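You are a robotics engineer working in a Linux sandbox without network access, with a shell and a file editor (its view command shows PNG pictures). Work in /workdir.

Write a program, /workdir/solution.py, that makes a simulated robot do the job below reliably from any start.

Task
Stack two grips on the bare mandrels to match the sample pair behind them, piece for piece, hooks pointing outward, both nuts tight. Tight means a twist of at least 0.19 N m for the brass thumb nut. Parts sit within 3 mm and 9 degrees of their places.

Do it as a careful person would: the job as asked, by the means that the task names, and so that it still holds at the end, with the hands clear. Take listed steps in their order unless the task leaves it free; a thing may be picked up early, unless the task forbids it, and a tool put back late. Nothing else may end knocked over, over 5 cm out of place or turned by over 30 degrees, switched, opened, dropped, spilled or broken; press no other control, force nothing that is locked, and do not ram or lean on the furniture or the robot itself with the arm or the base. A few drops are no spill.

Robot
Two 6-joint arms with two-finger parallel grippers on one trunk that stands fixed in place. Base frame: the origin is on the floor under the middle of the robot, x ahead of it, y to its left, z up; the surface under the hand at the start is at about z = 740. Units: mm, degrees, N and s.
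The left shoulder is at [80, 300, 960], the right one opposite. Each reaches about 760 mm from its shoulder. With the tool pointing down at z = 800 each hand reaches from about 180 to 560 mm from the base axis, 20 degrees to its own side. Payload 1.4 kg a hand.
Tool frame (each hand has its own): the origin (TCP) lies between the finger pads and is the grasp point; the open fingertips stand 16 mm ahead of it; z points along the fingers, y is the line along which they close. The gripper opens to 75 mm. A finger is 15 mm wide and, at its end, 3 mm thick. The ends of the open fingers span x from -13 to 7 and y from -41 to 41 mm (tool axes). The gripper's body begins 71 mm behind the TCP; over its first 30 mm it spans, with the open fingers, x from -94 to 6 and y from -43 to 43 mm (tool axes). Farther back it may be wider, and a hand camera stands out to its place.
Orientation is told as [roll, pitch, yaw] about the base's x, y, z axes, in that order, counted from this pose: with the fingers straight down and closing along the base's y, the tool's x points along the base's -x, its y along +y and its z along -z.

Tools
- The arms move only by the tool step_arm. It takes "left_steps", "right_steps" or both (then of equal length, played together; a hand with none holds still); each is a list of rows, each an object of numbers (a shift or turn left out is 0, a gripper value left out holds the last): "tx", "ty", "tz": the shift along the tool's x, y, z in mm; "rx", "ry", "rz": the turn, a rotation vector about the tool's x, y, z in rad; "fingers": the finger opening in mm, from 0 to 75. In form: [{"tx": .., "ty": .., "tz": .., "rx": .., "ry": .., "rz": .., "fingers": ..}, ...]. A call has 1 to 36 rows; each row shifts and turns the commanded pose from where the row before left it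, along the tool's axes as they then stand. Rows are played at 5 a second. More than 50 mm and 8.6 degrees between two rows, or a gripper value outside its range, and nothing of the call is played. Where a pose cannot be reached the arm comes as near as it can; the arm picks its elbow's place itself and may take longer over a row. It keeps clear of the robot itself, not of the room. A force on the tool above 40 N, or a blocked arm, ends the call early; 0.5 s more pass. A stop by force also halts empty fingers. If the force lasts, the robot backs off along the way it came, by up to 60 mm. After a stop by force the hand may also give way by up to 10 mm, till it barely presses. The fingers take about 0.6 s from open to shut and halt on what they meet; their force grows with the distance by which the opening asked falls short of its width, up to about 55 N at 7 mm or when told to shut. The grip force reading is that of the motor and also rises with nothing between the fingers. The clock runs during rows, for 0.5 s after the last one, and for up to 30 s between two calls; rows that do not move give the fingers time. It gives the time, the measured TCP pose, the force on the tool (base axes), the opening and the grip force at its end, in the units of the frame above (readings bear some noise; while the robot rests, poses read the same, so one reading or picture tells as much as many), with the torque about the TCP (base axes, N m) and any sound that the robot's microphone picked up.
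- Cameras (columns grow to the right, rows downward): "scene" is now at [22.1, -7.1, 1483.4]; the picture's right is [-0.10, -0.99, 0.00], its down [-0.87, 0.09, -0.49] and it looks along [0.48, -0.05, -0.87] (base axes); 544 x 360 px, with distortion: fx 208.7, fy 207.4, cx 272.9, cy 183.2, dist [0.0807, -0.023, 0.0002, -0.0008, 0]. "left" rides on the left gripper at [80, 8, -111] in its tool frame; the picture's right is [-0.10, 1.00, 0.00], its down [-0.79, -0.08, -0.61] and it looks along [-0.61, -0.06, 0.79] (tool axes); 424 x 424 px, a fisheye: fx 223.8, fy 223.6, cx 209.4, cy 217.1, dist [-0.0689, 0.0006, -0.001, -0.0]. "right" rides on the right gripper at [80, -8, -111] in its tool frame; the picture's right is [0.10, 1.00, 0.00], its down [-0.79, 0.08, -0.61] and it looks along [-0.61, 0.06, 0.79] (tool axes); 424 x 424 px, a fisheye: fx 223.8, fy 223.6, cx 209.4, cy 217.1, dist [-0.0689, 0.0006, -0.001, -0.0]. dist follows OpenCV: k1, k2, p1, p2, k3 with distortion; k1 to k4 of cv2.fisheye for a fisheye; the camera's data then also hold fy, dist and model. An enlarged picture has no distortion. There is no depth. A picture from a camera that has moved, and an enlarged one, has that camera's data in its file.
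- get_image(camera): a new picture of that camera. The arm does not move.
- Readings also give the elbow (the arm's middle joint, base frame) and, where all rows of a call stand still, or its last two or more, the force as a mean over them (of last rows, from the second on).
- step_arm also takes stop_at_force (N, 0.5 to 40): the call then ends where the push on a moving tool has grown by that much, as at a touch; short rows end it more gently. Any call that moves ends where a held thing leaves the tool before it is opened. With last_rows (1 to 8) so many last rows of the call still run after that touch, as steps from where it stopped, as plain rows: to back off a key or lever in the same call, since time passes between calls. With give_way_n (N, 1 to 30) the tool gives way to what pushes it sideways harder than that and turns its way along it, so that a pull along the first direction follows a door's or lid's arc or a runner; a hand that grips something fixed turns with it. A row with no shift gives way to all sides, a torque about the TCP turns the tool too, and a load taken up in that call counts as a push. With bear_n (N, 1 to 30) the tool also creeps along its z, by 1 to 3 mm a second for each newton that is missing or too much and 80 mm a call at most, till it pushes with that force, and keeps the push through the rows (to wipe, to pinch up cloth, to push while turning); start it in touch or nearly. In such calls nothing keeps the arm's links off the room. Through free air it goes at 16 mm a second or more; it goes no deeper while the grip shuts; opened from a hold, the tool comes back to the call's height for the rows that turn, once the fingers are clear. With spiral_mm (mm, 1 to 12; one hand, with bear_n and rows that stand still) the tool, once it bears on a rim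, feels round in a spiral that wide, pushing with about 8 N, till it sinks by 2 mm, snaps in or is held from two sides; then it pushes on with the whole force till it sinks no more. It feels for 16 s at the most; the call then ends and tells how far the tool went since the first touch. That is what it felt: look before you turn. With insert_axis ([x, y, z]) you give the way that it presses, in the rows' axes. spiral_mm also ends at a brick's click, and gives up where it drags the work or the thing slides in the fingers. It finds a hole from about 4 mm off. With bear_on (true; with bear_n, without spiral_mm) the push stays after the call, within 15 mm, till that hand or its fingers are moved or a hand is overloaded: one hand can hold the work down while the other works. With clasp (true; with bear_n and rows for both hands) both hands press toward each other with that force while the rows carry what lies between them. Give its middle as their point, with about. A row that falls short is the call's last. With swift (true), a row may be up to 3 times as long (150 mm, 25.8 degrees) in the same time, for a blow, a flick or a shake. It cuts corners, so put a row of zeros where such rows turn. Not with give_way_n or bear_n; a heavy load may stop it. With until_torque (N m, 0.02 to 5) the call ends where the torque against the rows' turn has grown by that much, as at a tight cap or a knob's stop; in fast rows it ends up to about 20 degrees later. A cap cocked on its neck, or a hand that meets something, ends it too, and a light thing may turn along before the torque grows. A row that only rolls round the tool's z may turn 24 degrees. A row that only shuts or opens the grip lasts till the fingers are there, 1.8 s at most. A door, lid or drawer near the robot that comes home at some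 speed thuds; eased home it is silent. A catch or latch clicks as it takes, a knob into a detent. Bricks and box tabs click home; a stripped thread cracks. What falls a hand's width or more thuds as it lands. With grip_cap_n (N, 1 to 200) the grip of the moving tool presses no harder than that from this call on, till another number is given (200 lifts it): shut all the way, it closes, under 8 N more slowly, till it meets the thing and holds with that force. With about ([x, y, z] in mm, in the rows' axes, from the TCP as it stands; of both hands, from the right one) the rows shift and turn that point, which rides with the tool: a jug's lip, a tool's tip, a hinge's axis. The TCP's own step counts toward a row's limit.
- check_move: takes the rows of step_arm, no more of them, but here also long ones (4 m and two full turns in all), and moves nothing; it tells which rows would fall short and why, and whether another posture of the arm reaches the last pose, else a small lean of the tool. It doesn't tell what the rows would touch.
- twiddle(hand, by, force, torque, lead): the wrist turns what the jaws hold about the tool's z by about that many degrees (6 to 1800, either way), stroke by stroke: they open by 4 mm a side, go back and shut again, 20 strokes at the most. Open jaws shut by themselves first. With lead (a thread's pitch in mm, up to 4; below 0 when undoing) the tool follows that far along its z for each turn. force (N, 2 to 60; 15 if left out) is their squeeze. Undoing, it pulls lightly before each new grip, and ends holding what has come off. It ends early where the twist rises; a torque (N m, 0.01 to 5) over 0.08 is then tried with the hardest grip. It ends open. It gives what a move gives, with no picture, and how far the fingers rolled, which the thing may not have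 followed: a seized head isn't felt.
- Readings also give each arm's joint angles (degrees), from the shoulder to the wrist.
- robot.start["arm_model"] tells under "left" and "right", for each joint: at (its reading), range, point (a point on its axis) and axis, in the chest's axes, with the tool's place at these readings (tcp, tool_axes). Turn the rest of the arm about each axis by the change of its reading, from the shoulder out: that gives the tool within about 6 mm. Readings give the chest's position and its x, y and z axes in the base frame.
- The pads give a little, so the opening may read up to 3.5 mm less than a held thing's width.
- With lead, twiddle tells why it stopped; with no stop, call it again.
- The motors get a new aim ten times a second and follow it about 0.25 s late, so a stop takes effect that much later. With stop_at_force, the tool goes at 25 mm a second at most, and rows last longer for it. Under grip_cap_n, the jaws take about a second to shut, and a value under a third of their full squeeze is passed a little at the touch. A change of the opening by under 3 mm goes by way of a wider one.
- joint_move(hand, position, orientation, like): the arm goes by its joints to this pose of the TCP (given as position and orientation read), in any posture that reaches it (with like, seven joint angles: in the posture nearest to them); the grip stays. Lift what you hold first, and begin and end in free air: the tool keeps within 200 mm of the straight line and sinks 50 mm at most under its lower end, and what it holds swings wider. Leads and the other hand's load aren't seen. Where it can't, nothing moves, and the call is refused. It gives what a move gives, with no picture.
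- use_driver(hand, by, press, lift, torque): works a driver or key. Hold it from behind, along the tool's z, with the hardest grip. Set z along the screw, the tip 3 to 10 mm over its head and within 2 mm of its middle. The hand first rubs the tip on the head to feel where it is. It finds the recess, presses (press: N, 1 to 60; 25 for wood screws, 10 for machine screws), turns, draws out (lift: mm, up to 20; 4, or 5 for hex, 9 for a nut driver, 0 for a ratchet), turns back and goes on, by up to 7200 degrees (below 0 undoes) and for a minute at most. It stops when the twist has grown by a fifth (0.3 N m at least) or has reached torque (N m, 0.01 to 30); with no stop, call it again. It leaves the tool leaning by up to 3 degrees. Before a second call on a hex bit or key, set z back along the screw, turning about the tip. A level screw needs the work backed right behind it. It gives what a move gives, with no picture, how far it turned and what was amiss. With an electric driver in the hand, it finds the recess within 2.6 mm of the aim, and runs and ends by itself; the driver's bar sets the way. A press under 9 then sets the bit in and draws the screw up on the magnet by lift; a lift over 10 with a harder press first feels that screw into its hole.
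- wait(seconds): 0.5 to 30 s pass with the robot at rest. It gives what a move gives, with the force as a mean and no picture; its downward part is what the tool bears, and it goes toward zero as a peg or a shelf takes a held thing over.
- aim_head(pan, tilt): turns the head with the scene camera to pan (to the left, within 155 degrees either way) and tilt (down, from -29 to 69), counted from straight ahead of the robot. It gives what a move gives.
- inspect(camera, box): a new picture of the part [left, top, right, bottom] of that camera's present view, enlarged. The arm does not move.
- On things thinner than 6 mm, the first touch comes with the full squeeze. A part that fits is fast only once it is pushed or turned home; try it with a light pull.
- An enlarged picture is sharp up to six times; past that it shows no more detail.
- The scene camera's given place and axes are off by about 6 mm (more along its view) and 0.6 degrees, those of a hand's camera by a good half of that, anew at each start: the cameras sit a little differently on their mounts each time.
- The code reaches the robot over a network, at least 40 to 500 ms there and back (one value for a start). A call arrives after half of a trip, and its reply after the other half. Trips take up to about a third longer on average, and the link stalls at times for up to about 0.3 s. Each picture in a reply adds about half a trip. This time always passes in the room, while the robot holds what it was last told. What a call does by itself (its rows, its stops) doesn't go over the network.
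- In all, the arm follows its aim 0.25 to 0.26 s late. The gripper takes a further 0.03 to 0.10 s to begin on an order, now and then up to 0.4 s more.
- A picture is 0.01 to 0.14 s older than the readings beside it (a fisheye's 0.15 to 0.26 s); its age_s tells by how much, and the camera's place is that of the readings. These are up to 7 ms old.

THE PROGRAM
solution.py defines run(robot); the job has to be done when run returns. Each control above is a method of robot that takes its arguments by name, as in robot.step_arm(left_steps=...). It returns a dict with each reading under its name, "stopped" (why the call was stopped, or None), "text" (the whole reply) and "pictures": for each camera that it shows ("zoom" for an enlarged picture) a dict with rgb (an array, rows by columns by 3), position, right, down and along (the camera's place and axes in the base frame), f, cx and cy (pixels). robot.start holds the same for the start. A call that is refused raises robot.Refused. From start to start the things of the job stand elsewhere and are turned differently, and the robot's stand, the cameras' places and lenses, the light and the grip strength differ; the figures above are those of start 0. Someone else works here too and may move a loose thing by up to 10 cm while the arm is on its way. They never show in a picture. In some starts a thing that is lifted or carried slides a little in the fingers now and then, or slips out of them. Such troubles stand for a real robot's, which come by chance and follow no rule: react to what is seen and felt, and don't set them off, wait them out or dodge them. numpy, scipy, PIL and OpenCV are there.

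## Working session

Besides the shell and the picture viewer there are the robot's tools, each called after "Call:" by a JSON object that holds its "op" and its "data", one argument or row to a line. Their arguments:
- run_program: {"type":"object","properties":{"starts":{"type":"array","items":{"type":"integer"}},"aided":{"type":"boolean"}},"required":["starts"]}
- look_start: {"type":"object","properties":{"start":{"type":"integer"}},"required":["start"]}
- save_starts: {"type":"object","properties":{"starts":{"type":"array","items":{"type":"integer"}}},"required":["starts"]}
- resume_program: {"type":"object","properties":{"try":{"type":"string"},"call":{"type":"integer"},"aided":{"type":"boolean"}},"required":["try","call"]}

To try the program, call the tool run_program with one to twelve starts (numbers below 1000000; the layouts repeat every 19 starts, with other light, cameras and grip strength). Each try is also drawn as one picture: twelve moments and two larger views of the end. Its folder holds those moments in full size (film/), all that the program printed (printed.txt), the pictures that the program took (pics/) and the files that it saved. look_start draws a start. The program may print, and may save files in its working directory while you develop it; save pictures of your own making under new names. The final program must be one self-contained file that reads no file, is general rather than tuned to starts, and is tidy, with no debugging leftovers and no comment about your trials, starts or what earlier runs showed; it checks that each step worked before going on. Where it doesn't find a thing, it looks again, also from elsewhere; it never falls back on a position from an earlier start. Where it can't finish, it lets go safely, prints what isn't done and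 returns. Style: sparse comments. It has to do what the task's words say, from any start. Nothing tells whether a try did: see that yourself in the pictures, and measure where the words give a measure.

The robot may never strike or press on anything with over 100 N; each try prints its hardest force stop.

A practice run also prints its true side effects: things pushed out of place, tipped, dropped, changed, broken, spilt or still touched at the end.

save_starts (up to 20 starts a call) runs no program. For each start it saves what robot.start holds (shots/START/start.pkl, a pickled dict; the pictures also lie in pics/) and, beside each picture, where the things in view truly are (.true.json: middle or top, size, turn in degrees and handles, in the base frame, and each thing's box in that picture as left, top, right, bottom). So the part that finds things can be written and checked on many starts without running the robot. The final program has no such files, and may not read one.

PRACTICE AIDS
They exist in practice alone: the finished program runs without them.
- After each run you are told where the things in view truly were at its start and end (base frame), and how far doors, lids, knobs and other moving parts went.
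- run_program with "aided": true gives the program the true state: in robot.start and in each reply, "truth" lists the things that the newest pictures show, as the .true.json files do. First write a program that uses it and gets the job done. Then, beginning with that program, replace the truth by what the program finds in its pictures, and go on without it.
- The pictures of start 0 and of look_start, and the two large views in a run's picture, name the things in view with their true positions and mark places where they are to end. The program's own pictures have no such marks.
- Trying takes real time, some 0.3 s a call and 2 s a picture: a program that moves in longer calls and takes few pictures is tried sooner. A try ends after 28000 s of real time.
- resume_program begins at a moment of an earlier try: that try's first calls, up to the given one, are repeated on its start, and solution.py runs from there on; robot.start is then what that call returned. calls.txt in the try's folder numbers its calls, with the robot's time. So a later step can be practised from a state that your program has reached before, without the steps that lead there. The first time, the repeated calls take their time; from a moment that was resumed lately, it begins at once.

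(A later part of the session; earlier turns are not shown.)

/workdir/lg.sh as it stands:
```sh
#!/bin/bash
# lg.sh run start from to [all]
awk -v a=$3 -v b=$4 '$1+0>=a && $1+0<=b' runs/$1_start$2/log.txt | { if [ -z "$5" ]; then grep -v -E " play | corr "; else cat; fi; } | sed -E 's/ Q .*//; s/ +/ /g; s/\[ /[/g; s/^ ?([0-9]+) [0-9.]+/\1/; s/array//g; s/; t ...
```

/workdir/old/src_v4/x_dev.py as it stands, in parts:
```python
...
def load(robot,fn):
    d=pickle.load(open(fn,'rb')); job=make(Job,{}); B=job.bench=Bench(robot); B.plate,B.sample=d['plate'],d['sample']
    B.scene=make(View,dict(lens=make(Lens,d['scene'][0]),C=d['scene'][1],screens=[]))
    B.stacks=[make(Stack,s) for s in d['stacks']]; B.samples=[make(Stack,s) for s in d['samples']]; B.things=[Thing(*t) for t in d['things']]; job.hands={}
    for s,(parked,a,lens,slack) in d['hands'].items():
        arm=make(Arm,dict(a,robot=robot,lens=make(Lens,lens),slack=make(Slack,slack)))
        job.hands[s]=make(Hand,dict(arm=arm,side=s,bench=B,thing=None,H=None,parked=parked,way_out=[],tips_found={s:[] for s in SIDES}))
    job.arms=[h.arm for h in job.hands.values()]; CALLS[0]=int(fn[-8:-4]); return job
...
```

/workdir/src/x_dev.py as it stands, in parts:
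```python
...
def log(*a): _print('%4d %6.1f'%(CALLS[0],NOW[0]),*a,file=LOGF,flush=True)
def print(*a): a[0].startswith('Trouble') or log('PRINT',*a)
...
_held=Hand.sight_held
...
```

```bash
cd /workdir && export OMP_NUM_THREADS=1; python3 mont.py /tmp/m.png 3 1.0 runs/035_start75/d0144.jpg runs/035_start75/d0225.jpg runs/035_start75/d0228.jpg; W=200 ./lg.sh 035 74 858 925 all | grep -v "take up" | cut -c1-170 | head -70
```

```text
858 see brass nut True 0.64 tilt 0 off [-0.2 0.4 0.5 -0.2 -0.4 0. ] -> [-0.2 0.4 0. ] d0231
859 play l 3 T [306.6 46.1 759.5] lag [1.9 0.3 2.6] [0.3 -0.3 -0.1] F [-1. 1.3 2.1] Mz 0.01 w 44.9
859 corr [-1.4 0.3 -1.3]
860 play l 1 T [306.9 46.1 759.4] lag [2.2 0.3 2.6] [0.1 -0.4 0.4] F [-0.3 -0.9 2.4] Mz 0.00 w 24.8
861 play l 1 T [307. 46.2 759.4] lag [2.3 0.4 2.6] [0.3 -0.4 0.2] F [-0.1 1.1 2.6] Mz 0.02 w 24.2
862 play l 5 T [304.8 48.1 792.5] lag [-3.3 2.1 -4.8] [0.9 0.6 0.1] F [-0.8 0.1 -2. ] Mz -0.02 w 24.2
863 held 0.64 moved [1.4 -0.3 0. -0.2 -0.3 0. ] d0232
863 THREAD brass nut left
864 play l 8 T [422.6 84. 917.2] lag [-0.3 0.5 -1.2] [0.2 0. 0.2] F [-7.6 2.8 -2.6] Mz 0.06 w 24.2
864 SLIP injected brass nut [425.7 80.4 897.6] 8 14
865 play l 2 T [442.8 109.3 962.1] lag [-1.6 0.2 0.5] [0.1 -0.5 0.1] F [3.6 -2.9 -0.3] Mz 0.10 w 30.2
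866 play l 1 T [442.7 109.1 960.4] lag [-1.6 -0. -1.4] [0. 0.1 0. ] F [0. 0.4 1. ] Mz 0.03 w 0.0
866 TROUBLE injected
867 play l 2 T [442.7 109.1 960.2] lag [-1.6 -0. -1.6] [0. 0.1 0.1] F [1. 0.3 0.8] Mz -0.02 w 0.0
867 let go [445.5 104.7 940.7]
868 play l 2 T [442.8 109. 960.5] lag [-1.6 -0.1 -1.3] [0. 0.1 0.1] F [-1. 1.2 -0.6] Mz -0.03 w 17.9
869 play l 28 T [6.5 614.6 978.8] lag [2.1 -0.5 -1.2] [-0.3 -0. -0.5] F [0.1 2.6 0.3] Mz -0.04 w 17.9
875 SURVEY 1 missing [] [('brass nut', 244, 47, 49)] TRUTH []
875 STEP real 1847 [8, 8]
875 PICK left brass nut [244.8 47.6] -0 (285, 20, 3.5, 0) 10 way (([0., 0., 12.]), ([0. , 0. , 36.2]))
877 play l 28 T [243. 53.5 794.8] lag [-0.6 1.6 -2.3] [0.4 0.2 0.6] F [0.8 0.5 -0.9] Mz -0.04 w 45.1
878 see brass nut True 0.66 tilt 0 off [-1.3 1.7 1.1 0.3 -0.2 0. ] -> [-1.3 1.7 0. ] d0233
879 play l 2 T [240.8 54.2 771.7] lag [0.5 -0.2 1.5] [0.2 -0.3 0.4] F [0.4 0.5 0.1] Mz 0.04 w 45.1
879 corr [-1.6 0.7 -1. ]
880 see brass nut True 0.67 tilt 0 off [-0.1 -0.2 0.5 0.1 -0.3 -0. ] -> [-0.1 -0.2 0. ] d0234
881 play l 3 T [241.8 53.7 760.1] lag [0.8 -0.9 1.8] [-0.2 -0.2 0.3] F [0.3 0.3 1.5] Mz 0.02 w 45.1
881 corr [-0.5 0.4 -0.7]
882 play l 1 T [241.1 53.8 759.6] lag [0.1 -0.8 1.3] [-0.1 -0.2 -0.1] F [0.3 0.1 1. ] Mz 0.01 w 24.4
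883 play l 1 T [241.4 54.1 759.6] lag [0.4 -0.5 1.3] [-0.1 -0.2 0. ] F [0. 0.4 -0.4] Mz 0.03 w 24.1
884 play l 5 T [240.3 54.7 793. ] lag [-2. 1.4 -4.2] [0.3 0.6 -0.3] F [-0.1 -0.9 -1.4] Mz -0.02 w 24.1
885 held 0.72 moved [0.1 0.7 -0. 0.3 -0.3 0. ] d0235
885 THREAD brass nut left
886 play l 14 T [479.2 108.4 943.5] lag [-0.2 -2.2 -0. ] [0. -0.1 -0.2] F [-8.9 4.5 -4.4] Mz -0.04 w 24.1
887 held 0.72 moved [1.5 -0.1 0.5 -0.1 -0.2 0. ] d0236
888 fixture True 0.53 (first 0.53 n1) off [0.4 0.4 -0.3 -0.5 -0.2 0.1] ['d0237', 'd0238']
888 aside [-1.2 0.2]
889 play l 3 T [477. 110.1 926. ] lag [-1.6 -0.2 -5.4] [0.8 0.8 -0.1] F [2.4 -2.2 0.7] Mz 0.05 w 24.1
889 corr [-0.6 1.2 -3.2]
890 held 0.71 moved [-1.1 -0.3 -0.2 0.1 0.2 -0. ] d0239
891 fixture True 0.53 (first 0.53 n1) off [0.8 1.1 0.7 -0.1 -0.1 0.1] ['d0240', 'd0241']
892 play l 2 T [479.6 110.3 924.6] lag [-0.4 0.5 -2.9] [0.3 0.6 0. ] F [0.7 -1.3 -0.1] Mz 0.04 w 24.1
892 corr [1. 0.7 1.2]
893 play l 1 T [478.3 109.9 922.5] lag [-1.3 0.8 -4.8] [0.2 0.8 -0. ] F [-6.9 3.1 -2.4] Mz -0.03 w 24.1
893 corr [-0.3 0.4 -0.8]
894 play l 6 T [478.1 109.6 917.9] lag [0.4 1.6 14.6] [0.2 -0.6 -0.1] F [3.2 -0.7 8. ] Mz -0.05 w 24.1
894 corr [-0.5 0.1 10.6]
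894 MISS [-1.1 0.8]
894 aside [-1.2 -0.2]
895 play l 2 T [477.4 110.5 925.9] lag [-1.2 0.8 0.8] [0.3 -0.1 -0.2] F [-3.2 0.8 -1.1] Mz -0.02 w 24.1
895 corr [-1.7 1. -3.4]
896 held 0.72 moved [-0.2 0. -0.2 -0. 0.1 -0. ] d0242
897 fixture True 0.53 (first 0.53 n1) off [-1.2 -0.8 -0.3 -0. -0. -0.1] ['d0243', 'd0244']
898 play l 1 T [478.4 109.2 921.9] lag [-0.2 1.5 -3.9] [0.6 0.6 -0. ] F [7.4 -2.7 0.7] Mz 0.00 w 24.1
898 corr [-0.9 -0.4 -1.7]
899 play l 1 T [478.4 108.7 923.1] lag [-0.6 1.3 -4.2] [0.4 0.6 -0.1] F [4.1 -1.2 1. ] Mz 0.00 w 24.1
899 corr [-0.9 -0.9 -0.5]
900 play l 1 T [478.6 111.3 922.2] lag [-1.1 0.1 0.6] [-0.2 -0.2 -0.1] F [2.1 0.1 0.5] Mz -0.01 w 24.1
900 corr [-0.7 1.8 -1.4]
901 play l 1 T [477.7 108.6 923.3] lag [-0.9 1. 0.2] [0.1 0.2 -0.1] F [4.1 -1.2 0.2] Mz 0.00 w 24.1
901 corr [-1.6 -1. -0.2]
902 play l 1 T [479.1 111.4 921.2] lag [-1. 0.3 -4.3] [0.1 0.6 -0.1] F [-3.1 0.4 -1.1] Mz -0.04 w 24.1
902 corr [-0.2 1.9 -2.4]
903 play l 1 T [478.5 110.8 923.1] lag [-0. 3.3 -4.6] [0.4 0.5 0.2] F [-7.5 3.8 -2.3] Mz 0.05 w 24.1
903 corr [-0.8 1.2 -0.5]
904 play l 6 T [477.4 108.9 918. ] lag [-0.8 1.1 14.5] [-0.5 -0.2 0.1] F [2.3 -0.5 8.7] Mz -0.03 w 24.1
904 corr [-1.9 -0.6 10.5]
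904 MISS [-1.9 1.7]
904 aside [-1. -0.5]
905 play l 2 T [478.4 111.1 924.6] lag [-1.8 -1. -0.8] [-0.1 0.3 -0.2] F [5. -2.3 -0.1] Mz -0.05 w 24.1
905 corr [-1.1 1.3 -5. ]
```

View /tmp/m.png

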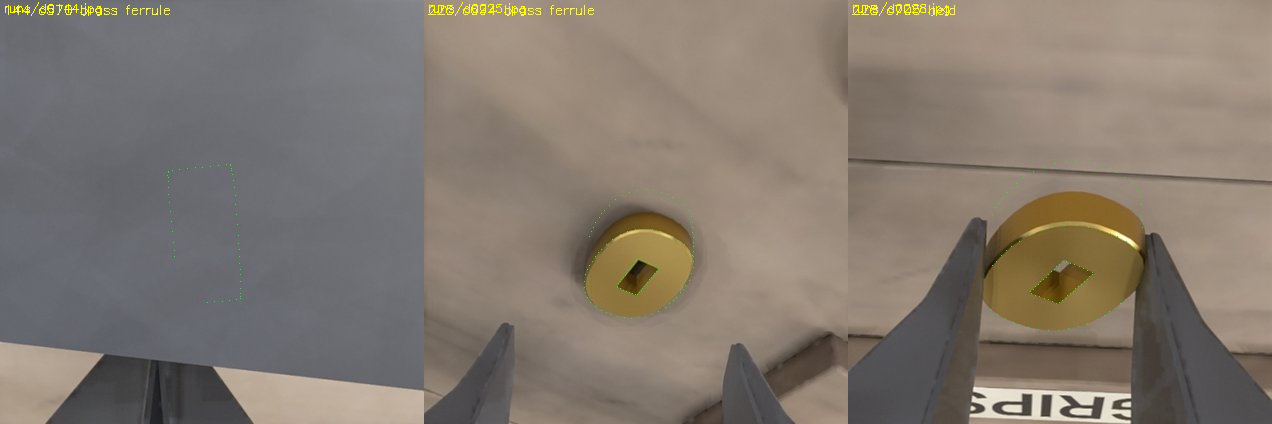

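```bash
cd /workdir && W=200 ./lg.sh 035 74 905 945 all | grep -v -E "take up|corr" | cut -c1-150 | head -50; for s in 70 71 73 76 78; do grep -A400 "THREAD brass nut" runs/035_start$s/log.txt | grep -E "let go|piece \('brass', 'nut" | sed -E 's/ +/ /g' | awk '/nut/{print prev " | " $0} {prev=$0}' | head -3; done
```

```text
905 play l 2 T [478.4 111.1 924.6] lag [-1.8 -1. -0.8] [-0.1 0.3 -0.2] F [5. -2.3 -0.1] Mz -0.05 w 24.1
906 held 0.72 moved [-0.3 -0.1 0.3 -0.1 0.2 -0. ] d0245
907 fixture True 0.53 (first 0.53 n1) off [-0. 0.5 0.4 0.1 -0.1 -0. ] ['d0246', 'd0247']
908 play l 1 T [479.2 111.3 919.6] lag [-1.7 -0.6 -5.8] [0.2 0.9 -0.2] F [3.1 -0.5 -0.6] Mz 0.02 w 24.1
909 play l 1 T [480.5 110.7 924.6] lag [-1.3 2.3 -5.6] [0.4 0.8 0. ] F [7.4 -3. 0. ] Mz 0.07 w 24.1
910 play l 1 T [478.2 108.9 922.6] lag [-0. 1.2 1.3] [0.2 -0.3 0.1] F [-1.7 1. 0. ] Mz -0.03 w 24.1
911 play l 1 T [479.3 109.7 922.4] lag [-2. 0.5 0.7] [0.2 0.1 -0.1] F [-2.5 0.4 -1.9] Mz 0.00 w 24.1
912 play l 1 T [480.4 109.2 922.6] lag [-1.5 0.3 0.2] [-0.2 0.3 -0.2] F [-0.2 -0.1 0. ] Mz 0.01 w 24.1
913 play l 1 T [478.5 109.3 923.2] lag [-1.6 -0.3 -4.5] [0.1 0.6 -0.2] F [9.1 -4.6 0.5] Mz 0.01 w 24.1
914 play l 6 T [479.3 110.3 905.7] lag [-0.7 -1.5 2.4] [-0.3 -0. -0.2] F [-0.6 0.8 0.2] Mz 0.00 w 24.1
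914 caught True [-0.6 0. -13.6]
915 play l 2 T [479.6 110.1 903.1] lag [-0.4 -1.8 5.9] [-0.3 -0.2 -0.3] F [2.4 -1.5 3.3] Mz -0.02 w 24.1
915 sunk True [-0.9 -0.3 -16.1]
915 let go [482. 105.5 883.9]
916 play l 2 T [478.5 109.8 901.6] lag [-1.5 -2.1 4.3] [-0.3 -0. -0.3] F [1.6 -0.2 1.1] Mz -0.01 w 42.2
917 play l 8 T [477.9 110.1 940.8] lag [-1.4 -0.5 -3. ] [0.3 0.5 0.2] F [-0.3 0.6 -1.1] Mz -0.02 w 42.2
918 piece ('brass', 'nut') gain -16 0.47 d0248
918 TROUBLE the brass nut is not on its mandrel
919 play l 2 T [478.1 110.4 940.8] lag [-1.2 -0.2 -3. ] [0.2 0.4 0.2] F [-0.3 -0.9 -1.1] Mz 0.04 w 42.2
919 let go None
920 play l 2 T [478.2 110.3 940.9] lag [-1.1 -0.3 -2.9] [0.3 0.4 -0.2] F [0.1 -0.5 0.2] Mz 0.02 w 59.9
921 play l 28 T [6.6 618.4 978.5] lag [2.2 3.3 -1.6] [0. -0.3 -0.5] F [0.2 -1.4 0.1] Mz 0.00 w 59.9
927 SURVEY 0 missing [('brass', 'nut')] [] TRUTH []
927 piece ('brass', 'nut') gain 0 0.00 d0250
927 piece ('brass', 'nut') gain -1 0.64 d0252
927 piece ('brass', 'nut') gain 0 0.00 d0254
927 piece ('brass', 'nut') gain 0 0.46 d0256
927 piece ('brass', 'nut') gain -18 0.58 d0258
927 piece ('brass', 'nut') gain -4 0.53 d0260
929 play l 25 T [428.3 160.7 979.1] lag [0.7 1.9 3.2] [0.1 -0.3 0.2] F [-0.6 0.2 0.3] Mz 0.00 w 75.2
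930 piece ('brass', 'nut') gain -13 0.59 d0262
931 play l 7 T [300.4 153.5 975.5] lag [1.3 1.5 -0.7] [0.1 0.6 0.2] F [2.7 -0.5 1.4] Mz -0.02 w 75.2
932 piece ('brass', 'nut') gain 0 0.62 d0264
933 play l 24 T [4.9 614.6 980.6] lag [0.5 -0.6 0.6] [0. 0. -0.3] F [0.3 1.4 0.6] Mz 0.04 w 75.2
935 play r 27 T [400. -100.5 976.3] lag [-0.3 -1.1 0.3] [0.1 -0.2 -0.3] F [-1.6 -1.3 -1.2] Mz -0.01 w 74.8
936 piece ('brass', 'nut') gain 0 0.63 d0266
937 play r 26 T [4.7 -614.8 979.9] lag [0.3 0.3 -0.1] [0.1 -0. 0.1] F [-1.1 -5. 3. ] Mz -0.02 w 74.8
939 play l 25 T [448.5 186.3 976.3] lag [-1.6 0.3 0.3] [-0.1 -0.1 0.4] F [-9. 2.8 -3.3] Mz 0.08 w 75.2
940 piece ('brass', 'nut') gain -4 0.57 d0268
941 play l 7 T [461.2 287.9 975.6] lag [0.2 -0.1 -0.5] [0.1 0.2 -0.1] F [4.8 -0.2 0.9] Mz -0.01 w 75.2
942 piece ('brass', 'nut') gain -5 0.60 d0270
943 play l 22 T [4. 615.7 978.8] lag [-0.5 0.7 -1.3] [-0.4 -0.2 -0.3] F [-0.2 1.5 -0.6] Mz 0.01 w 75.2
945 play r 26 T [306.3 -68.6 977.1] lag [0.3 -0.2 1.2] [0.1 -0.2 -0.2] F [-0.9 -1.2 -1. ] Mz 0.07 w 74.8
 535 1130.6 let go [497.2 -54.9 889.2] |  538 1134.4 piece ('brass', 'nut') gain 52 0.54 d0142
1069 2293.0 let go [496.9 65.1 888.9] | 1072 2297.3 piece ('brass', 'nut') gain 46 0.41 d0281
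 529 1106.8 let go [492.9 116.6 890.6] |  532 1110.7 piece ('brass', 'nut') gain 50 0.54 d0152
1046 2040.6 let go [494. -2. 888.9] | 1049 2043.9 piece ('brass', 'nut') gain 44 0.62 d0269
 540 1089.2 let go [490.4 43.1 888.8] |  543 1092.6 piece ('brass', 'nut') gain 48 0.55 d0193
 905 1799.3 let go [490.3 160.7 889.6] |  908 1802.7 piece ('brass', 'nut') gain 39 0.52 d0271
 483 813.7 let go [485.7 58.9 889.5] |  486 817.2 piece ('brass', 'nut') gain 44 0.52 d0147
1026 1880.3 let go [484.5 -61.2 889. ] | 1029 1884.2 piece ('brass', 'nut') gain 51 0.59 d0280
 434 896.2 let go [496.3 -56. 889.1] |  437 899.8 piece ('brass', 'nut') gain 41 0.53 d0144
 882 1837.0 let go [496.9 63.7 889.1] |  885 1840.6 piece ('brass', 'nut') gain 41 0.41 d0253
```

```bash
cd /workdir && cat src/f_arm.py
```

```text
# -------------------------------------------------------------------- the arms

OPEN = 75.0
HAND_SHADE = 0.22       # by how much parts look darker from the hand than from the head
STICK = np.array([0.12, 0.38, 0.24, 0.25, 0.32, 0.28])      # by how many degrees a joint trails its aim
FINEST = np.array([0.05, 0.1, 0.1, 0.12, 0.12, 0.3])
# Sections of a finger: z, front and back x, inner face, outer face at the front and at the back.
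FINGER = [(-32, 6.3, -48.3, 2.25, 17.2, 12.0), (-8, 6.0, -25.8, 0.5, 7.6, 5.0),
          (14.5, 7.4, -6.3, -0.1, 2.7, 0.7), (16, 5.6, -2.6, -0.05, 2.0, 2.0)]


def finger(sign):
    rings = np.array([[[f, o, z], [b, ob, z], [b, i, z], [f, i, z]] for z, f, b, i, o, ob in FINGER])
    return Solid(rings if sign > 0 else (rings * [1, -1, 1])[:, ::-1], rims=False, gap=1.0, floor=False)


FINGERS = {1: finger(1), -1: finger(-1)}
PALM = Solid([oblong(z, 55, 60) + [-39, 0, 0] for z in (-101, -62)])


def fingers_at(T, opening):
    return [(body, T @ at(y=sign * opening / 2)) for sign, body in FINGERS.items()]


def read_pose(reply, side):
    roll, pitch, yaw = reply[side + "_orientation"]
    return pose(rot("z", yaw) @ rot("y", pitch) @ rot("x", roll) @ DOWN_TOOL, reply[side + "_position"])


def between(A, B, step, turn=6.0):
    """Poses on the straight way from A to B, without A."""
    n = max(1, math.ceil(np.linalg.norm(B[:3, 3] - A[:3, 3]) / step),
            math.ceil(angle_between(A[:3, :3], B[:3, :3]) / turn))
    w = logm(A[:3, :3].T @ B[:3, :3])
    return [pose(A[:3, :3] @ expm(w * k / n), A[:3, 3] + (B[:3, 3] - A[:3, 3]) * k / n) for k in range(1, n + 1)]


def reachable(side, T):
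    """T, or the pose next to it that lies inside the arm's limits."""
    q, spare = joints_for(side, T)
    inside = np.clip(q, np.maximum(Q_LOW + 1, [-180, -180, 22, -180, -180, -180]), Q_HIGH - 1)
    if np.all(inside == q) and wrist_room(q) > 2:
        return T
    inside[[1, 3]] -= (inside[2] - q[2]) / 2
    inside[3] += min(wrist_room(inside) - 2, 0)
    return chain(side, inside)[0]


def paced(poses, start, top=45.0):
    """Some of the poses, so spaced that the hand starts and ends gently."""
    chain_of = [start] + poses
    way = np.cumsum([max(np.linalg.norm(A[:3, 3] - B[:3, 3]), 5.6 * angle_between(A[:3, :3], B[:3, :3]))
                     for A, B in zip(chain_of, poses)])
    kept, last = [], 0.0
    for T, here, ahead in zip(poses, way, way[1:]):
        if ahead - last > min(top, 15 + 0.4 * min(last, way[-1] - here)):
            kept.append(T)
            last = here
    return kept + poses[-1:]


class Slack:
    """Kalman estimate of how the hand's true pose differs from the motors' reading.

    The state holds errors of the arm's foot, of the joints and of the tool, and a remainder that
    only holds near the posture in which it was last seen."""

    SIGMA = np.array([7, 7, 3, .7, .7, .4] + [1.5] * 6 + [1, 1, 1, .4, .4, .4] + [.8, .8, .8, .2, .2, .2])

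    def __init__(self, side):
        self.side, self.foot = side, at(60, 300 * SIDES[side], 960)
        self.x, self.P, self.q = np.zeros(24), np.diag(self.SIGMA ** 2), np.zeros(6)

    def fade(self, q):
        return np.r_[np.ones(18), np.full(6, math.exp(-np.linalg.norm(q - self.q) / 60))]

    def model(self, q, x):
        return moved(self.foot, x[:6]) @ inv(self.foot) @ moved(chain(self.side, q + x[6:12])[0], x[12:18] + x[18:])

    def true(self, T):
        q = joints_for(self.side, T)[0]
        return self.model(q, self.x * self.fade(q)) @ inv(chain(self.side, q)[0]) @ T

    def reading(self, T, rounds=3):
        X = T
        for _ in range(rounds):
            X = X @ inv(self.true(X)) @ T
        return pose(squared(X[:3, :3]), X[:3, 3])

    def predict(self, read, seen):
        """The state at this posture, and where a thing seen from the tool lies, with its derivative."""
        q = joints_for(self.side, read)[0]
        fade = self.fade(q)
        x, P = self.x * fade, self.P * np.outer(fade, fade) + np.diag(self.SIGMA ** 2 * (1 - fade ** 2))
        T = self.model(q, x) @ seen
        H = np.stack([offset(T, self.model(q, x + 0.01 * e) @ seen) / 0.01 for e in np.eye(24)], 1)
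        return q, x, P, T, H

    def spread(self, read, seen):
        _, _, P, _, H = self.predict(read, seen)
        return np.sqrt(np.diag(H @ P @ H.T))

    def learn(self, read, seen, known, noise):
        self.q, x, P, T, H = self.predict(read, seen)
        gain = P @ H.T @ np.linalg.inv(H @ P @ H.T + noise)
        self.x, self.P = x + gain @ offset(T, known), P - gain @ H @ P


class Arm:
    def __init__(self, robot, side):
        self.robot, self.side, self.slack = robot, side, Slack(side)
        self.take(robot.start)
        self.aim, self.aim_known = self.read, False
        self.opening = OPEN
        start = robot.start["pictures"][side]
        self.lens, self.given_mount = Lens(start), inv(self.read) @ camera_pose(start)
        self.mount_fix = np.eye(4)
        self.failures = []

    def take(self, reply):
        self.read = read_pose(reply, self.side)
        self.joints = [float(a) for a in reply[self.side + "_joint angles"]]
        self.width = reply[self.side + "_grip_width"]
        self.force = np.array(reply[self.side + "_wrist_force"])
        self.torque = np.array(reply[self.side + "_wrist_torque"])
        return reply

    @property
    def T(self):
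        return self.slack.true(self.read)

    @property
    def lag(self):
        return np.linalg.norm(self.read[:3, 3] - self.aim[:3, 3])

    def margin(self, T):
        return reach_margin(self.side, self.slack.reading(T, 1))

    def play(self, aims, **options):
        """Send the commanded pose through `aims`; tell why the call ended early, if it did."""
        rows = []
        for goal in aims:
            for T in between(self.aim, reachable(self.side, goal), 48.0, 8.3):
                D = inv(self.aim) @ T
                shift, turn = D[:3, 3].round(1), logm(D[:3, :3]).round(3)       # as finely as the robot takes them
                self.aim = self.aim @ pose(expm(turn), shift)
                values = [*shift, *turn, self.opening]
                rows.append(dict(zip(("tx", "ty", "tz", "rx", "ry", "rz", "fingers"), map(float, values))))
        for k in range(0, len(rows), 36):
            reply = self.take(self.robot.step_arm(**{self.side + "_steps": rows[k:k + 36]}, **options))
            if reply["stopped"]:
                self.aim, self.aim_known = self.read, False
                return reply["stopped"]
        return None

    def follow(self, path, **options):
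        return self.play([self.slack.reading(T) for T in path], **options)

    def correct(self, T, step=6.0):
        """Go straight to T, aiming each joint that has to move so far ahead as its friction takes."""
        path = [joints_for(self.side, X)[0] for X in between(self.read, self.slack.reading(T), step)]
        now, aim = (joints_for(self.side, X)[0] for X in (self.read, self.aim))
        way = np.sign(path[-1] - now)
        lead = way * np.clip(way * (aim - now), STICK, STICK + 0.3)
        lead = np.where(np.abs(path[-1] - now) > FINEST, lead, aim - path[-1])
        return self.play([chain(self.side, q + lead)[0] for q in path]) or ("it fell short" if self.lag > 25 else None)

    def settle(self, T, tolerance, tries, H=np.eye(4)):
        """Correct the hand's pose till the frame H on it is within `tolerance`, in its own axes, of its place."""
        for _ in range(tries):
            if np.all(np.abs(offset(T @ H, self.T @ H)) <= [*tolerance, 1.5, 1.5, 1.5]):
                break
            stop = self.correct(T)
            if stop:
                return stop
        return None

    def jump(self, T):
        self.aim = self.slack.reading(T)
        angles = Rotation.from_matrix(self.aim[:3, :3] @ DOWN_TOOL).as_euler("xyz", degrees=True)
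        reply = self.robot.joint_move(hand=self.side, position=self.aim[:3, 3].tolist(), orientation=angles.tolist(),
                                      like=self.joints)
        self.aim_known = not self.take(reply)["stopped"]

    def set_fingers(self, opening, rows=1, **options):
        self.opening = opening
        return self.play([self.aim] * rows, **options)

    def view_of(self, pic):
        view = View(pic)
        view.C, view.shade = self.T @ self.mount_fix @ inv(self.read) @ view.C, HAND_SHADE
        return view.behind(fingers_at(self.T, self.width) + [(PALM, self.T)])

    def wide(self):
        return self.view_of(picture(self.robot, self.side))

    def zoom(self, point, radius):
        d = apply(inv(self.T @ self.mount_fix @ self.given_mount), point)
        half = int(np.clip(self.lens.fx * math.atan2(radius, np.linalg.norm(d)), 30, 150))
        u, v = np.clip(self.lens.project(d), half, [self.lens.w - half, self.lens.h - half]).astype(int).tolist()
        return self.view_of(picture(self.robot, self.side, [u - half, v - half, u + half, v + half]))

    def learn(self, fit, known, sigma):
        """Use a fitted thing whose pose is known to within `sigma`, in base axes; give back its pose thereafter."""
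        seen, axes = inv(self.T) @ fit.T, np.kron(np.eye(2), known[:3, :3])
        noise = np.linalg.inv(fit.info / 9 + 1e-6 * np.eye(6)) + axes.T @ np.diag(np.square(sigma)) @ axes
        self.slack.learn(self.read, seen, known, noise)
        return self.T @ seen

    def find_fingers(self):
        """Learn where the camera truly sits from a picture of the open fingers."""
        view = self.zoom(apply(self.T, [0, 0, 3]), 58)
        view.screens = []
        body, T = Group(fingers_at(np.eye(4), OPEN)), self.T
        ray = unit(T[:3, 3] - view.C[:3, 3])
        fits = [refine([view], body, search(view, body, [shifted(T, d * ray)], 40, 1, 1)[0],
                       [4, 4, 4, .3, .3, .3], (3, 3, 2, 1.5, 1), T) for d in range(-15, 16, 3)]
        best = max(fits, key=lambda f: f.score)
        if best.score > 0.4:
            self.mount_fix = inv(best.T) @ T @ self.mount_fix
        return best.score > 0.4
```

```bash
cd /workdir && cat src/x_nut.py; cat src/x_go.py; grep -h -A3 "caught True" runs/03[2-5]_start*/log.txt | grep -B3 -A1 "xxxx" | head; python3 - <<'E'
import glob,re
import numpy as np
zs=[]
for d in sorted(glob.glob('/workdir/runs/0[23]*_start*')):
    try: L=open(d+'/log.txt').read().splitlines()
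    except: continue
    nut=False
    for i,l in enumerate(L):
        if 'THREAD' in l: nut='nut' in l
        if nut and 'caught True' in l: c=re.findall(r'-?\d+\.?\d*',l[l.index('['):])
        if nut and 'sunk' in l:
            s=re.findall(r'-?\d+\.?\d*',l[l.index('['):]); zs.append((float(s[2]),float(c[2]),d[-11:],l[:4]))
zs.sort(); print(len(zs)); print(zs[:10]); print(zs[-5:]); print(np.percentile([z[0] for z in zs],[5,25,50,75,95]))
E
```

```text
Stack_seat=Stack.seat
def tighten(h,stack,lean,first):
    arm=h.arm; grip=200 if stack.side=='left' else 35
    mid=first-25
    h.turn_nut(stack,lean,first,mid,8); h.take_nut(stack,lean,mid,grip); out=[]
    y0=yaw_of(arm.read)
    for k in range(1,41):
        stop=arm.follow([nut_grip(stack,mid-k,lean)]); r=LAST[0]
        log('TQ',k,'turned %.1f'%wrap(y0-yaw_of(arm.read)),'M',arm.torque*100,'F',arm.force,'grip',r[h.side+'_gripper_force'],arm.width,r.get('sound'),stop)
        if k==1: log(r['text'])
        if stop or r.get('sound') or arm.torque[2]>(1.6 if grip>100 else .5): break
    arm.set_fingers(42.0,2); h.turn_nut(stack,lean,mid-k,first,8)
    return k<40 or stack.nut_gap<.5
Hand.tighten=tighten
def run(robot):
    robot=Proxy(robot); job=Job(robot); job.prepare()
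    for s in job.bench.stacks: s.kinds=[NUT]; s.seat=lambda k:128
    Job.clear_early=lambda j:False
    global save; save=lambda j:0
    job.work()

_run=run
def run(robot):
    robot=Proxy(robot); log(os.getcwd())
    try: _run(robot)
    except Exception: log('CRASH',traceback.format_exc())
    log('END real %.0f'%(time.time()-T0),[(s.count,s.tight) for s in JOB[0].bench.stacks])Traceback (most recent call last):
  File "<stdin>", line 12, in <module>
NameError: name 'c' is not defined
```

```bash
cd /workdir && python3 - <<'E'
import glob,re
import numpy as np
zs=[]
for d in sorted(glob.glob('/workdir/runs/0[23]*_start*')):
    try: L=open(d+'/log.txt').read().splitlines()
    except: continue
    nut=False;c=[0,0,0]
    for i,l in enumerate(L):
        if 'THREAD' in l: nut='nut' in l
        try:
            if nut and 'caught True' in l: c=re.findall(r'-?\d+\.?\d*',l[l.index('['):])
            if nut and 'sunk' in l:
                s=re.findall(r'-?\d+\.?\d*',l[l.index('['):]); zs.append((float(s[2]),float(c[2]),d[-11:],l[:4]))
        except Exception as e: pass
zs.sort(); print(len(zs)); print(zs[:10]); print(zs[-5:]); print(np.percentile([z[0] for z in zs],[5,25,50,75,95]))
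import pickle
p=sorted(glob.glob('/workdir/runs/035_start74/k*_find*.pkl'))[-1]
for t in pickle.load(open(p,'rb'))['truth']:
    if t['centre'][2]>760: print(t['name'],t['centre'],t['tilt'],t.get('foot_top_z'))
E
```

```text
104
[(-16.1, -13.6, '035_start74', ' 915'), (-13.4, 0.0, '/021_start3', '  48'), (-12.1, -6.8, '034_start66', ' 787'), (-12.0, -10.8, '034_start68', ' 749'), (-11.8, -10.9, '034_start64', ' 748'), (-11.3, -11.3, '032_start52', '1021'), (-11.3, -10.2, '035_start79', '1029'), (-11.2, -6.6, '035_start73', ' 540'), (-11.2, 0.0, '/021_start5', ' 112'), (-11.2, 0.0, '027_start30', ' 590')]
[(-1.4, 0.0, '027_start29', ' 749'), (-1.2, 0.0, '027_start29', ' 669'), (-1.2, 0.0, '027_start29', ' 685'), (-1.2, 0.0, '027_start29', ' 717'), (-0.9, 0.0, '027_start29', ' 733')]
[-11.3   -10.8   -10.25   -9.3    -1.875]
brass ferrule [495.0, 110.0, 764.0] 0 [756.0, 772.0]
black horn ring [495.0, -10.0, 812.0] 0 [808.0, 816.0]
white bone ring [495.0, 110.0, 832.0] 0 [828.0, 836.0]
dark grip block [495.0, 110.0, 808.0] 180 [788.0, 828.0]
white bone ring [495.0, 110.0, 784.0] 0 [780.0, 788.0]
black horn ring [495.0, 110.0, 839.0] 0 [835.0, 844.0]
dark hooked pommel [495.0, 122.0, 859.0] 0 [843.0, 875.0]
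brass end ring [495.0, 111.0, 879.0] 0 [875.0, 883.0]
steel ferrule [495.0, -10.0, 764.0] 0 [756.0, 772.0]
red resin ring [495.0, -10.0, 848.0] 0 [844.0, 852.0]
pale grip block [495.0, -10.0, 794.0] 0 [780.0, 808.0]
black horn ring [495.0, 110.0, 776.0] 0 [772.0, 780.0]
pale grip block [495.0, -10.0, 830.0] 0 [816.0, 844.0]
red resin ring [495.0, -10.0, 776.0] 0 [772.0, 780.0]
pale hooked pommel [495.0, -22.0, 868.0] 0 [852.0, 884.0]
brass thumb nut [495.0, 110.0, 889.0] 180 [883.0, 895.0]
```

```bash
cd /workdir && python3 - <<'E'
import glob,pickle,os
for d in sorted(glob.glob('/workdir/runs/03[0-5]_start*')+glob.glob('/workdir/runs/02[6-9]_start*')):
    fs=sorted(glob.glob(d+'/k*_held.pkl'))
    if not fs: continue
    L=open(d+'/log.txt').read().splitlines()
    out=set()
    for p in fs[::-1]:
        D=pickle.load(open(p,'rb'))
        if D['kind'][1]!='nut': continue
        for t in D['truth'] or []:
            if 'nut' in t['name'] and t['centre'][2]>860 and t['tilt']>20: out.add((int(t['centre'][1])//50*50,t['tilt']//30*30))
    if out: print(d[-11:],out,L[-1])
E
ls runs/035_start74 | grep -v -E "^[dk][0-9]" | head
```

```text
035_start74 {(100, 150), (100, 180)} 1132 2288.8 END real 4325 [(8, False), (8, True)]
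calls.txt
film
film.png
log.txt
pics
printed.txt
solution.py
```

```bash
cd /workdir && export OMP_NUM_THREADS=1; python3 - <<'E'
import glob,pickle,os,cv2,numpy as np
for d in sorted(glob.glob('/workdir/runs/03[0-5]_start*')+glob.glob('/workdir/runs/02[6-9]_start*')):
    out=[]
    for p in sorted(glob.glob(d+'/k*_held.pkl')):
        D=pickle.load(open(p,'rb'))
        if D['kind'][1]!='nut': continue
        for t in D['truth'] or []:
            if 'nut' in t['name'] and t['tilt']>120: out.append(p[-14:-9])
    if out: print(d[-11:],out)
ims=[]
for n in ('0858_thing','0863_held','0880_thing','0885_held'):
    D=pickle.load(open('/workdir/runs/035_start74/k%s.pkl'%n,'rb'))
    ims.append(cv2.imdecode(D['view']['png'],1)[:,:,::-1]); print(n,[(t['name'],t['tilt']) for t in D['truth'] if 'nut' in t['name']])
cv2.imwrite('/tmp/m.png',np.hstack([cv2.resize(i[90:340,90:340],None,fx=1.6,fy=1.6,interpolation=cv2.INTER_CUBIC) for i in ims]))
E
```

```text
035_start74 ['k0885', 'k0887', 'k0890', 'k0896', 'k0906']
0858_thing [('brass thumb nut', 0)]
0863_held [('brass thumb nut', 1)]
0880_thing [('brass thumb nut', 180)]
0885_held [('brass thumb nut', 179)]
```

View /tmp/m.png

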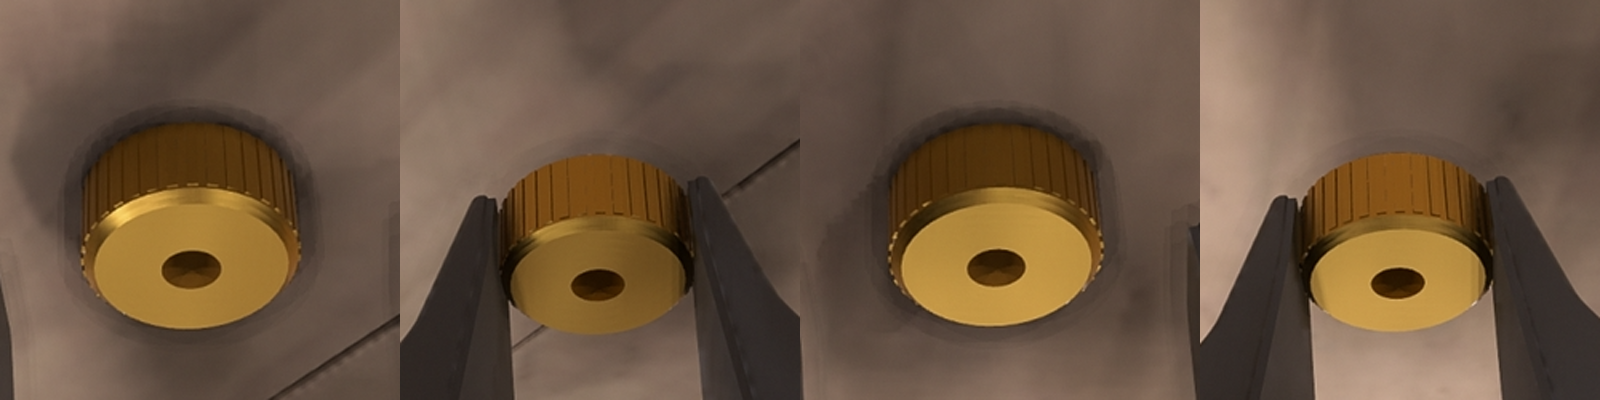

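```bash
cd /workdir && for r in 028 029 030 031 032 033 034; do n=0; for d in runs/${r}_start*; do [ -f $d/log.txt ] || continue; grep -q "SLIP inj" $d/log.txt && continue; n=$((n+1)); grep -n -E "left the|leaves|slipp|not between" $d/log.txt | sed -E 's/ +/ /g' | cut -c1-130 | sed "s|^|${d#runs/} |" | grep -v TROUBLE.the.*arm.stopped; done; echo "run $r natural starts: $n"; done
```

```text
run 028 natural starts: 4
029_start32 1207: 784 1617.8 !! None stopped in row 4 (left hand): the held thing left the tool; the commanded pose is now the measured one
029_start35 1338: 892 1977.9 !! None stopped in row 14 (left hand): the held thing left the tool; the commanded pose is now the measured one
029_start35 1352: 900 1996.8 !! None stopped in row 22 (left hand): the held thing left the tool; the commanded pose is now the measured one
029_start35 1382: 919 2050.4 !! None stopped in row 13 (left hand): the held thing left the tool; the commanded pose is now the measured one
029_start35 1470: 973 2190.5 !! None stopped in row 19 (left hand): the held thing left the tool; the commanded pose is now the measured one
029_start36 316: 207 455.4 !! None stopped in row 6 (left hand): the held thing left the tool; the commanded pose is now the measured one
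029_start36 940: 593 1333.2 !! None stopped in row 15 (right hand): the held thing left the tool; the commanded pose is now the measured one
029_start36 993: 625 1409.7 !! None stopped in row 13 (right hand): the held thing left the tool; the commanded pose is now the measured one
029_start36 1028: 648 1479.4 !! None stopped in row 14 (right hand): the held thing left the tool; the commanded pose is now the measured one
029_start40 114: 99 230.7 !! None stopped in row 12 (right hand): the held thing left the tool; the commanded pose is now the measured one
029_start41 59: 63 168.0 !! None stopped in row 36 (left hand): the held thing left the tool; the commanded pose is now the measured one
029_start43 833: 527 1120.5 !! None stopped in row 20 (right hand): the held thing left the tool; the commanded pose is now the measured one
029_start43 841: 532 1132.7 !! None stopped in row 13 (right hand): the held thing left the tool; the commanded pose is now the measured one
029_start43 1610:1030 2162.8 !! None stopped in row 14 (left hand): the held thing left the tool; the commanded pose is now the measured one
029_start43 1622:1037 2177.3 !! None stopped in row 14 (left hand): the held thing left the tool; the commanded pose is now the measured one
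run 029 natural starts: 10
030_start32 4: 461 1086.3 TROUBLE the nut is not between the fingers
030_start32 10: raise Trouble("the nut is not between the fingers")
030_start32 11:<run_path>.Trouble: the nut is not between the fingers
run 030 natural starts: 1
run 031 natural starts: 9
run 032 natural starts: 0
033_start56 1277: 842 1608.5 TROUBLE the nut is not between the fingers
033_start56 1317: 878 1690.2 TROUBLE the nut is not between the fingers
033_start57 2186:1440 6989.1 !! None stopped in row 6 (right hand): the held thing left the tool; the commanded pose is now the measured one
033_start57 2835:1836 8730.1 !! None stopped in row 11 (right hand): the held thing left the tool; the commanded pose is now the measured one
033_start61 1429: 938 1768.9 !! None stopped in row 1 (right hand): the held thing left the tool; the commanded pose is now the measured one
033_start61 1490: 983 1819.6 !! None stopped in row 3 (right hand): the held thing left the tool; the commanded pose is now the measured one
033_start63 248: 166 315.1 TROUBLE the red ring is not between the fingers
run 033 natural starts: 8
034_start57 846: 817 1099.5 !! None stopped in row 9 (right hand): the held thing left the tool; the commanded pose is now the measured one
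034_start62 1488: 978 1988.4 !! None stopped in row 1 (left hand): the held thing left the tool; the commanded pose is now the measured one
034_start63 1006: 654 1269.2 TROUBLE the black ring is not between the fingers
034_start63 1510:1000 1959.6 !! None stopped in row 1 (left hand): the held thing left the tool; the commanded pose is now the measured one
034_start68 1302: 870 1871.5 !! None stopped in row 1 (right hand): the held thing left the tool; the commanded pose is now the measured one
run 034 natural starts: 10
```

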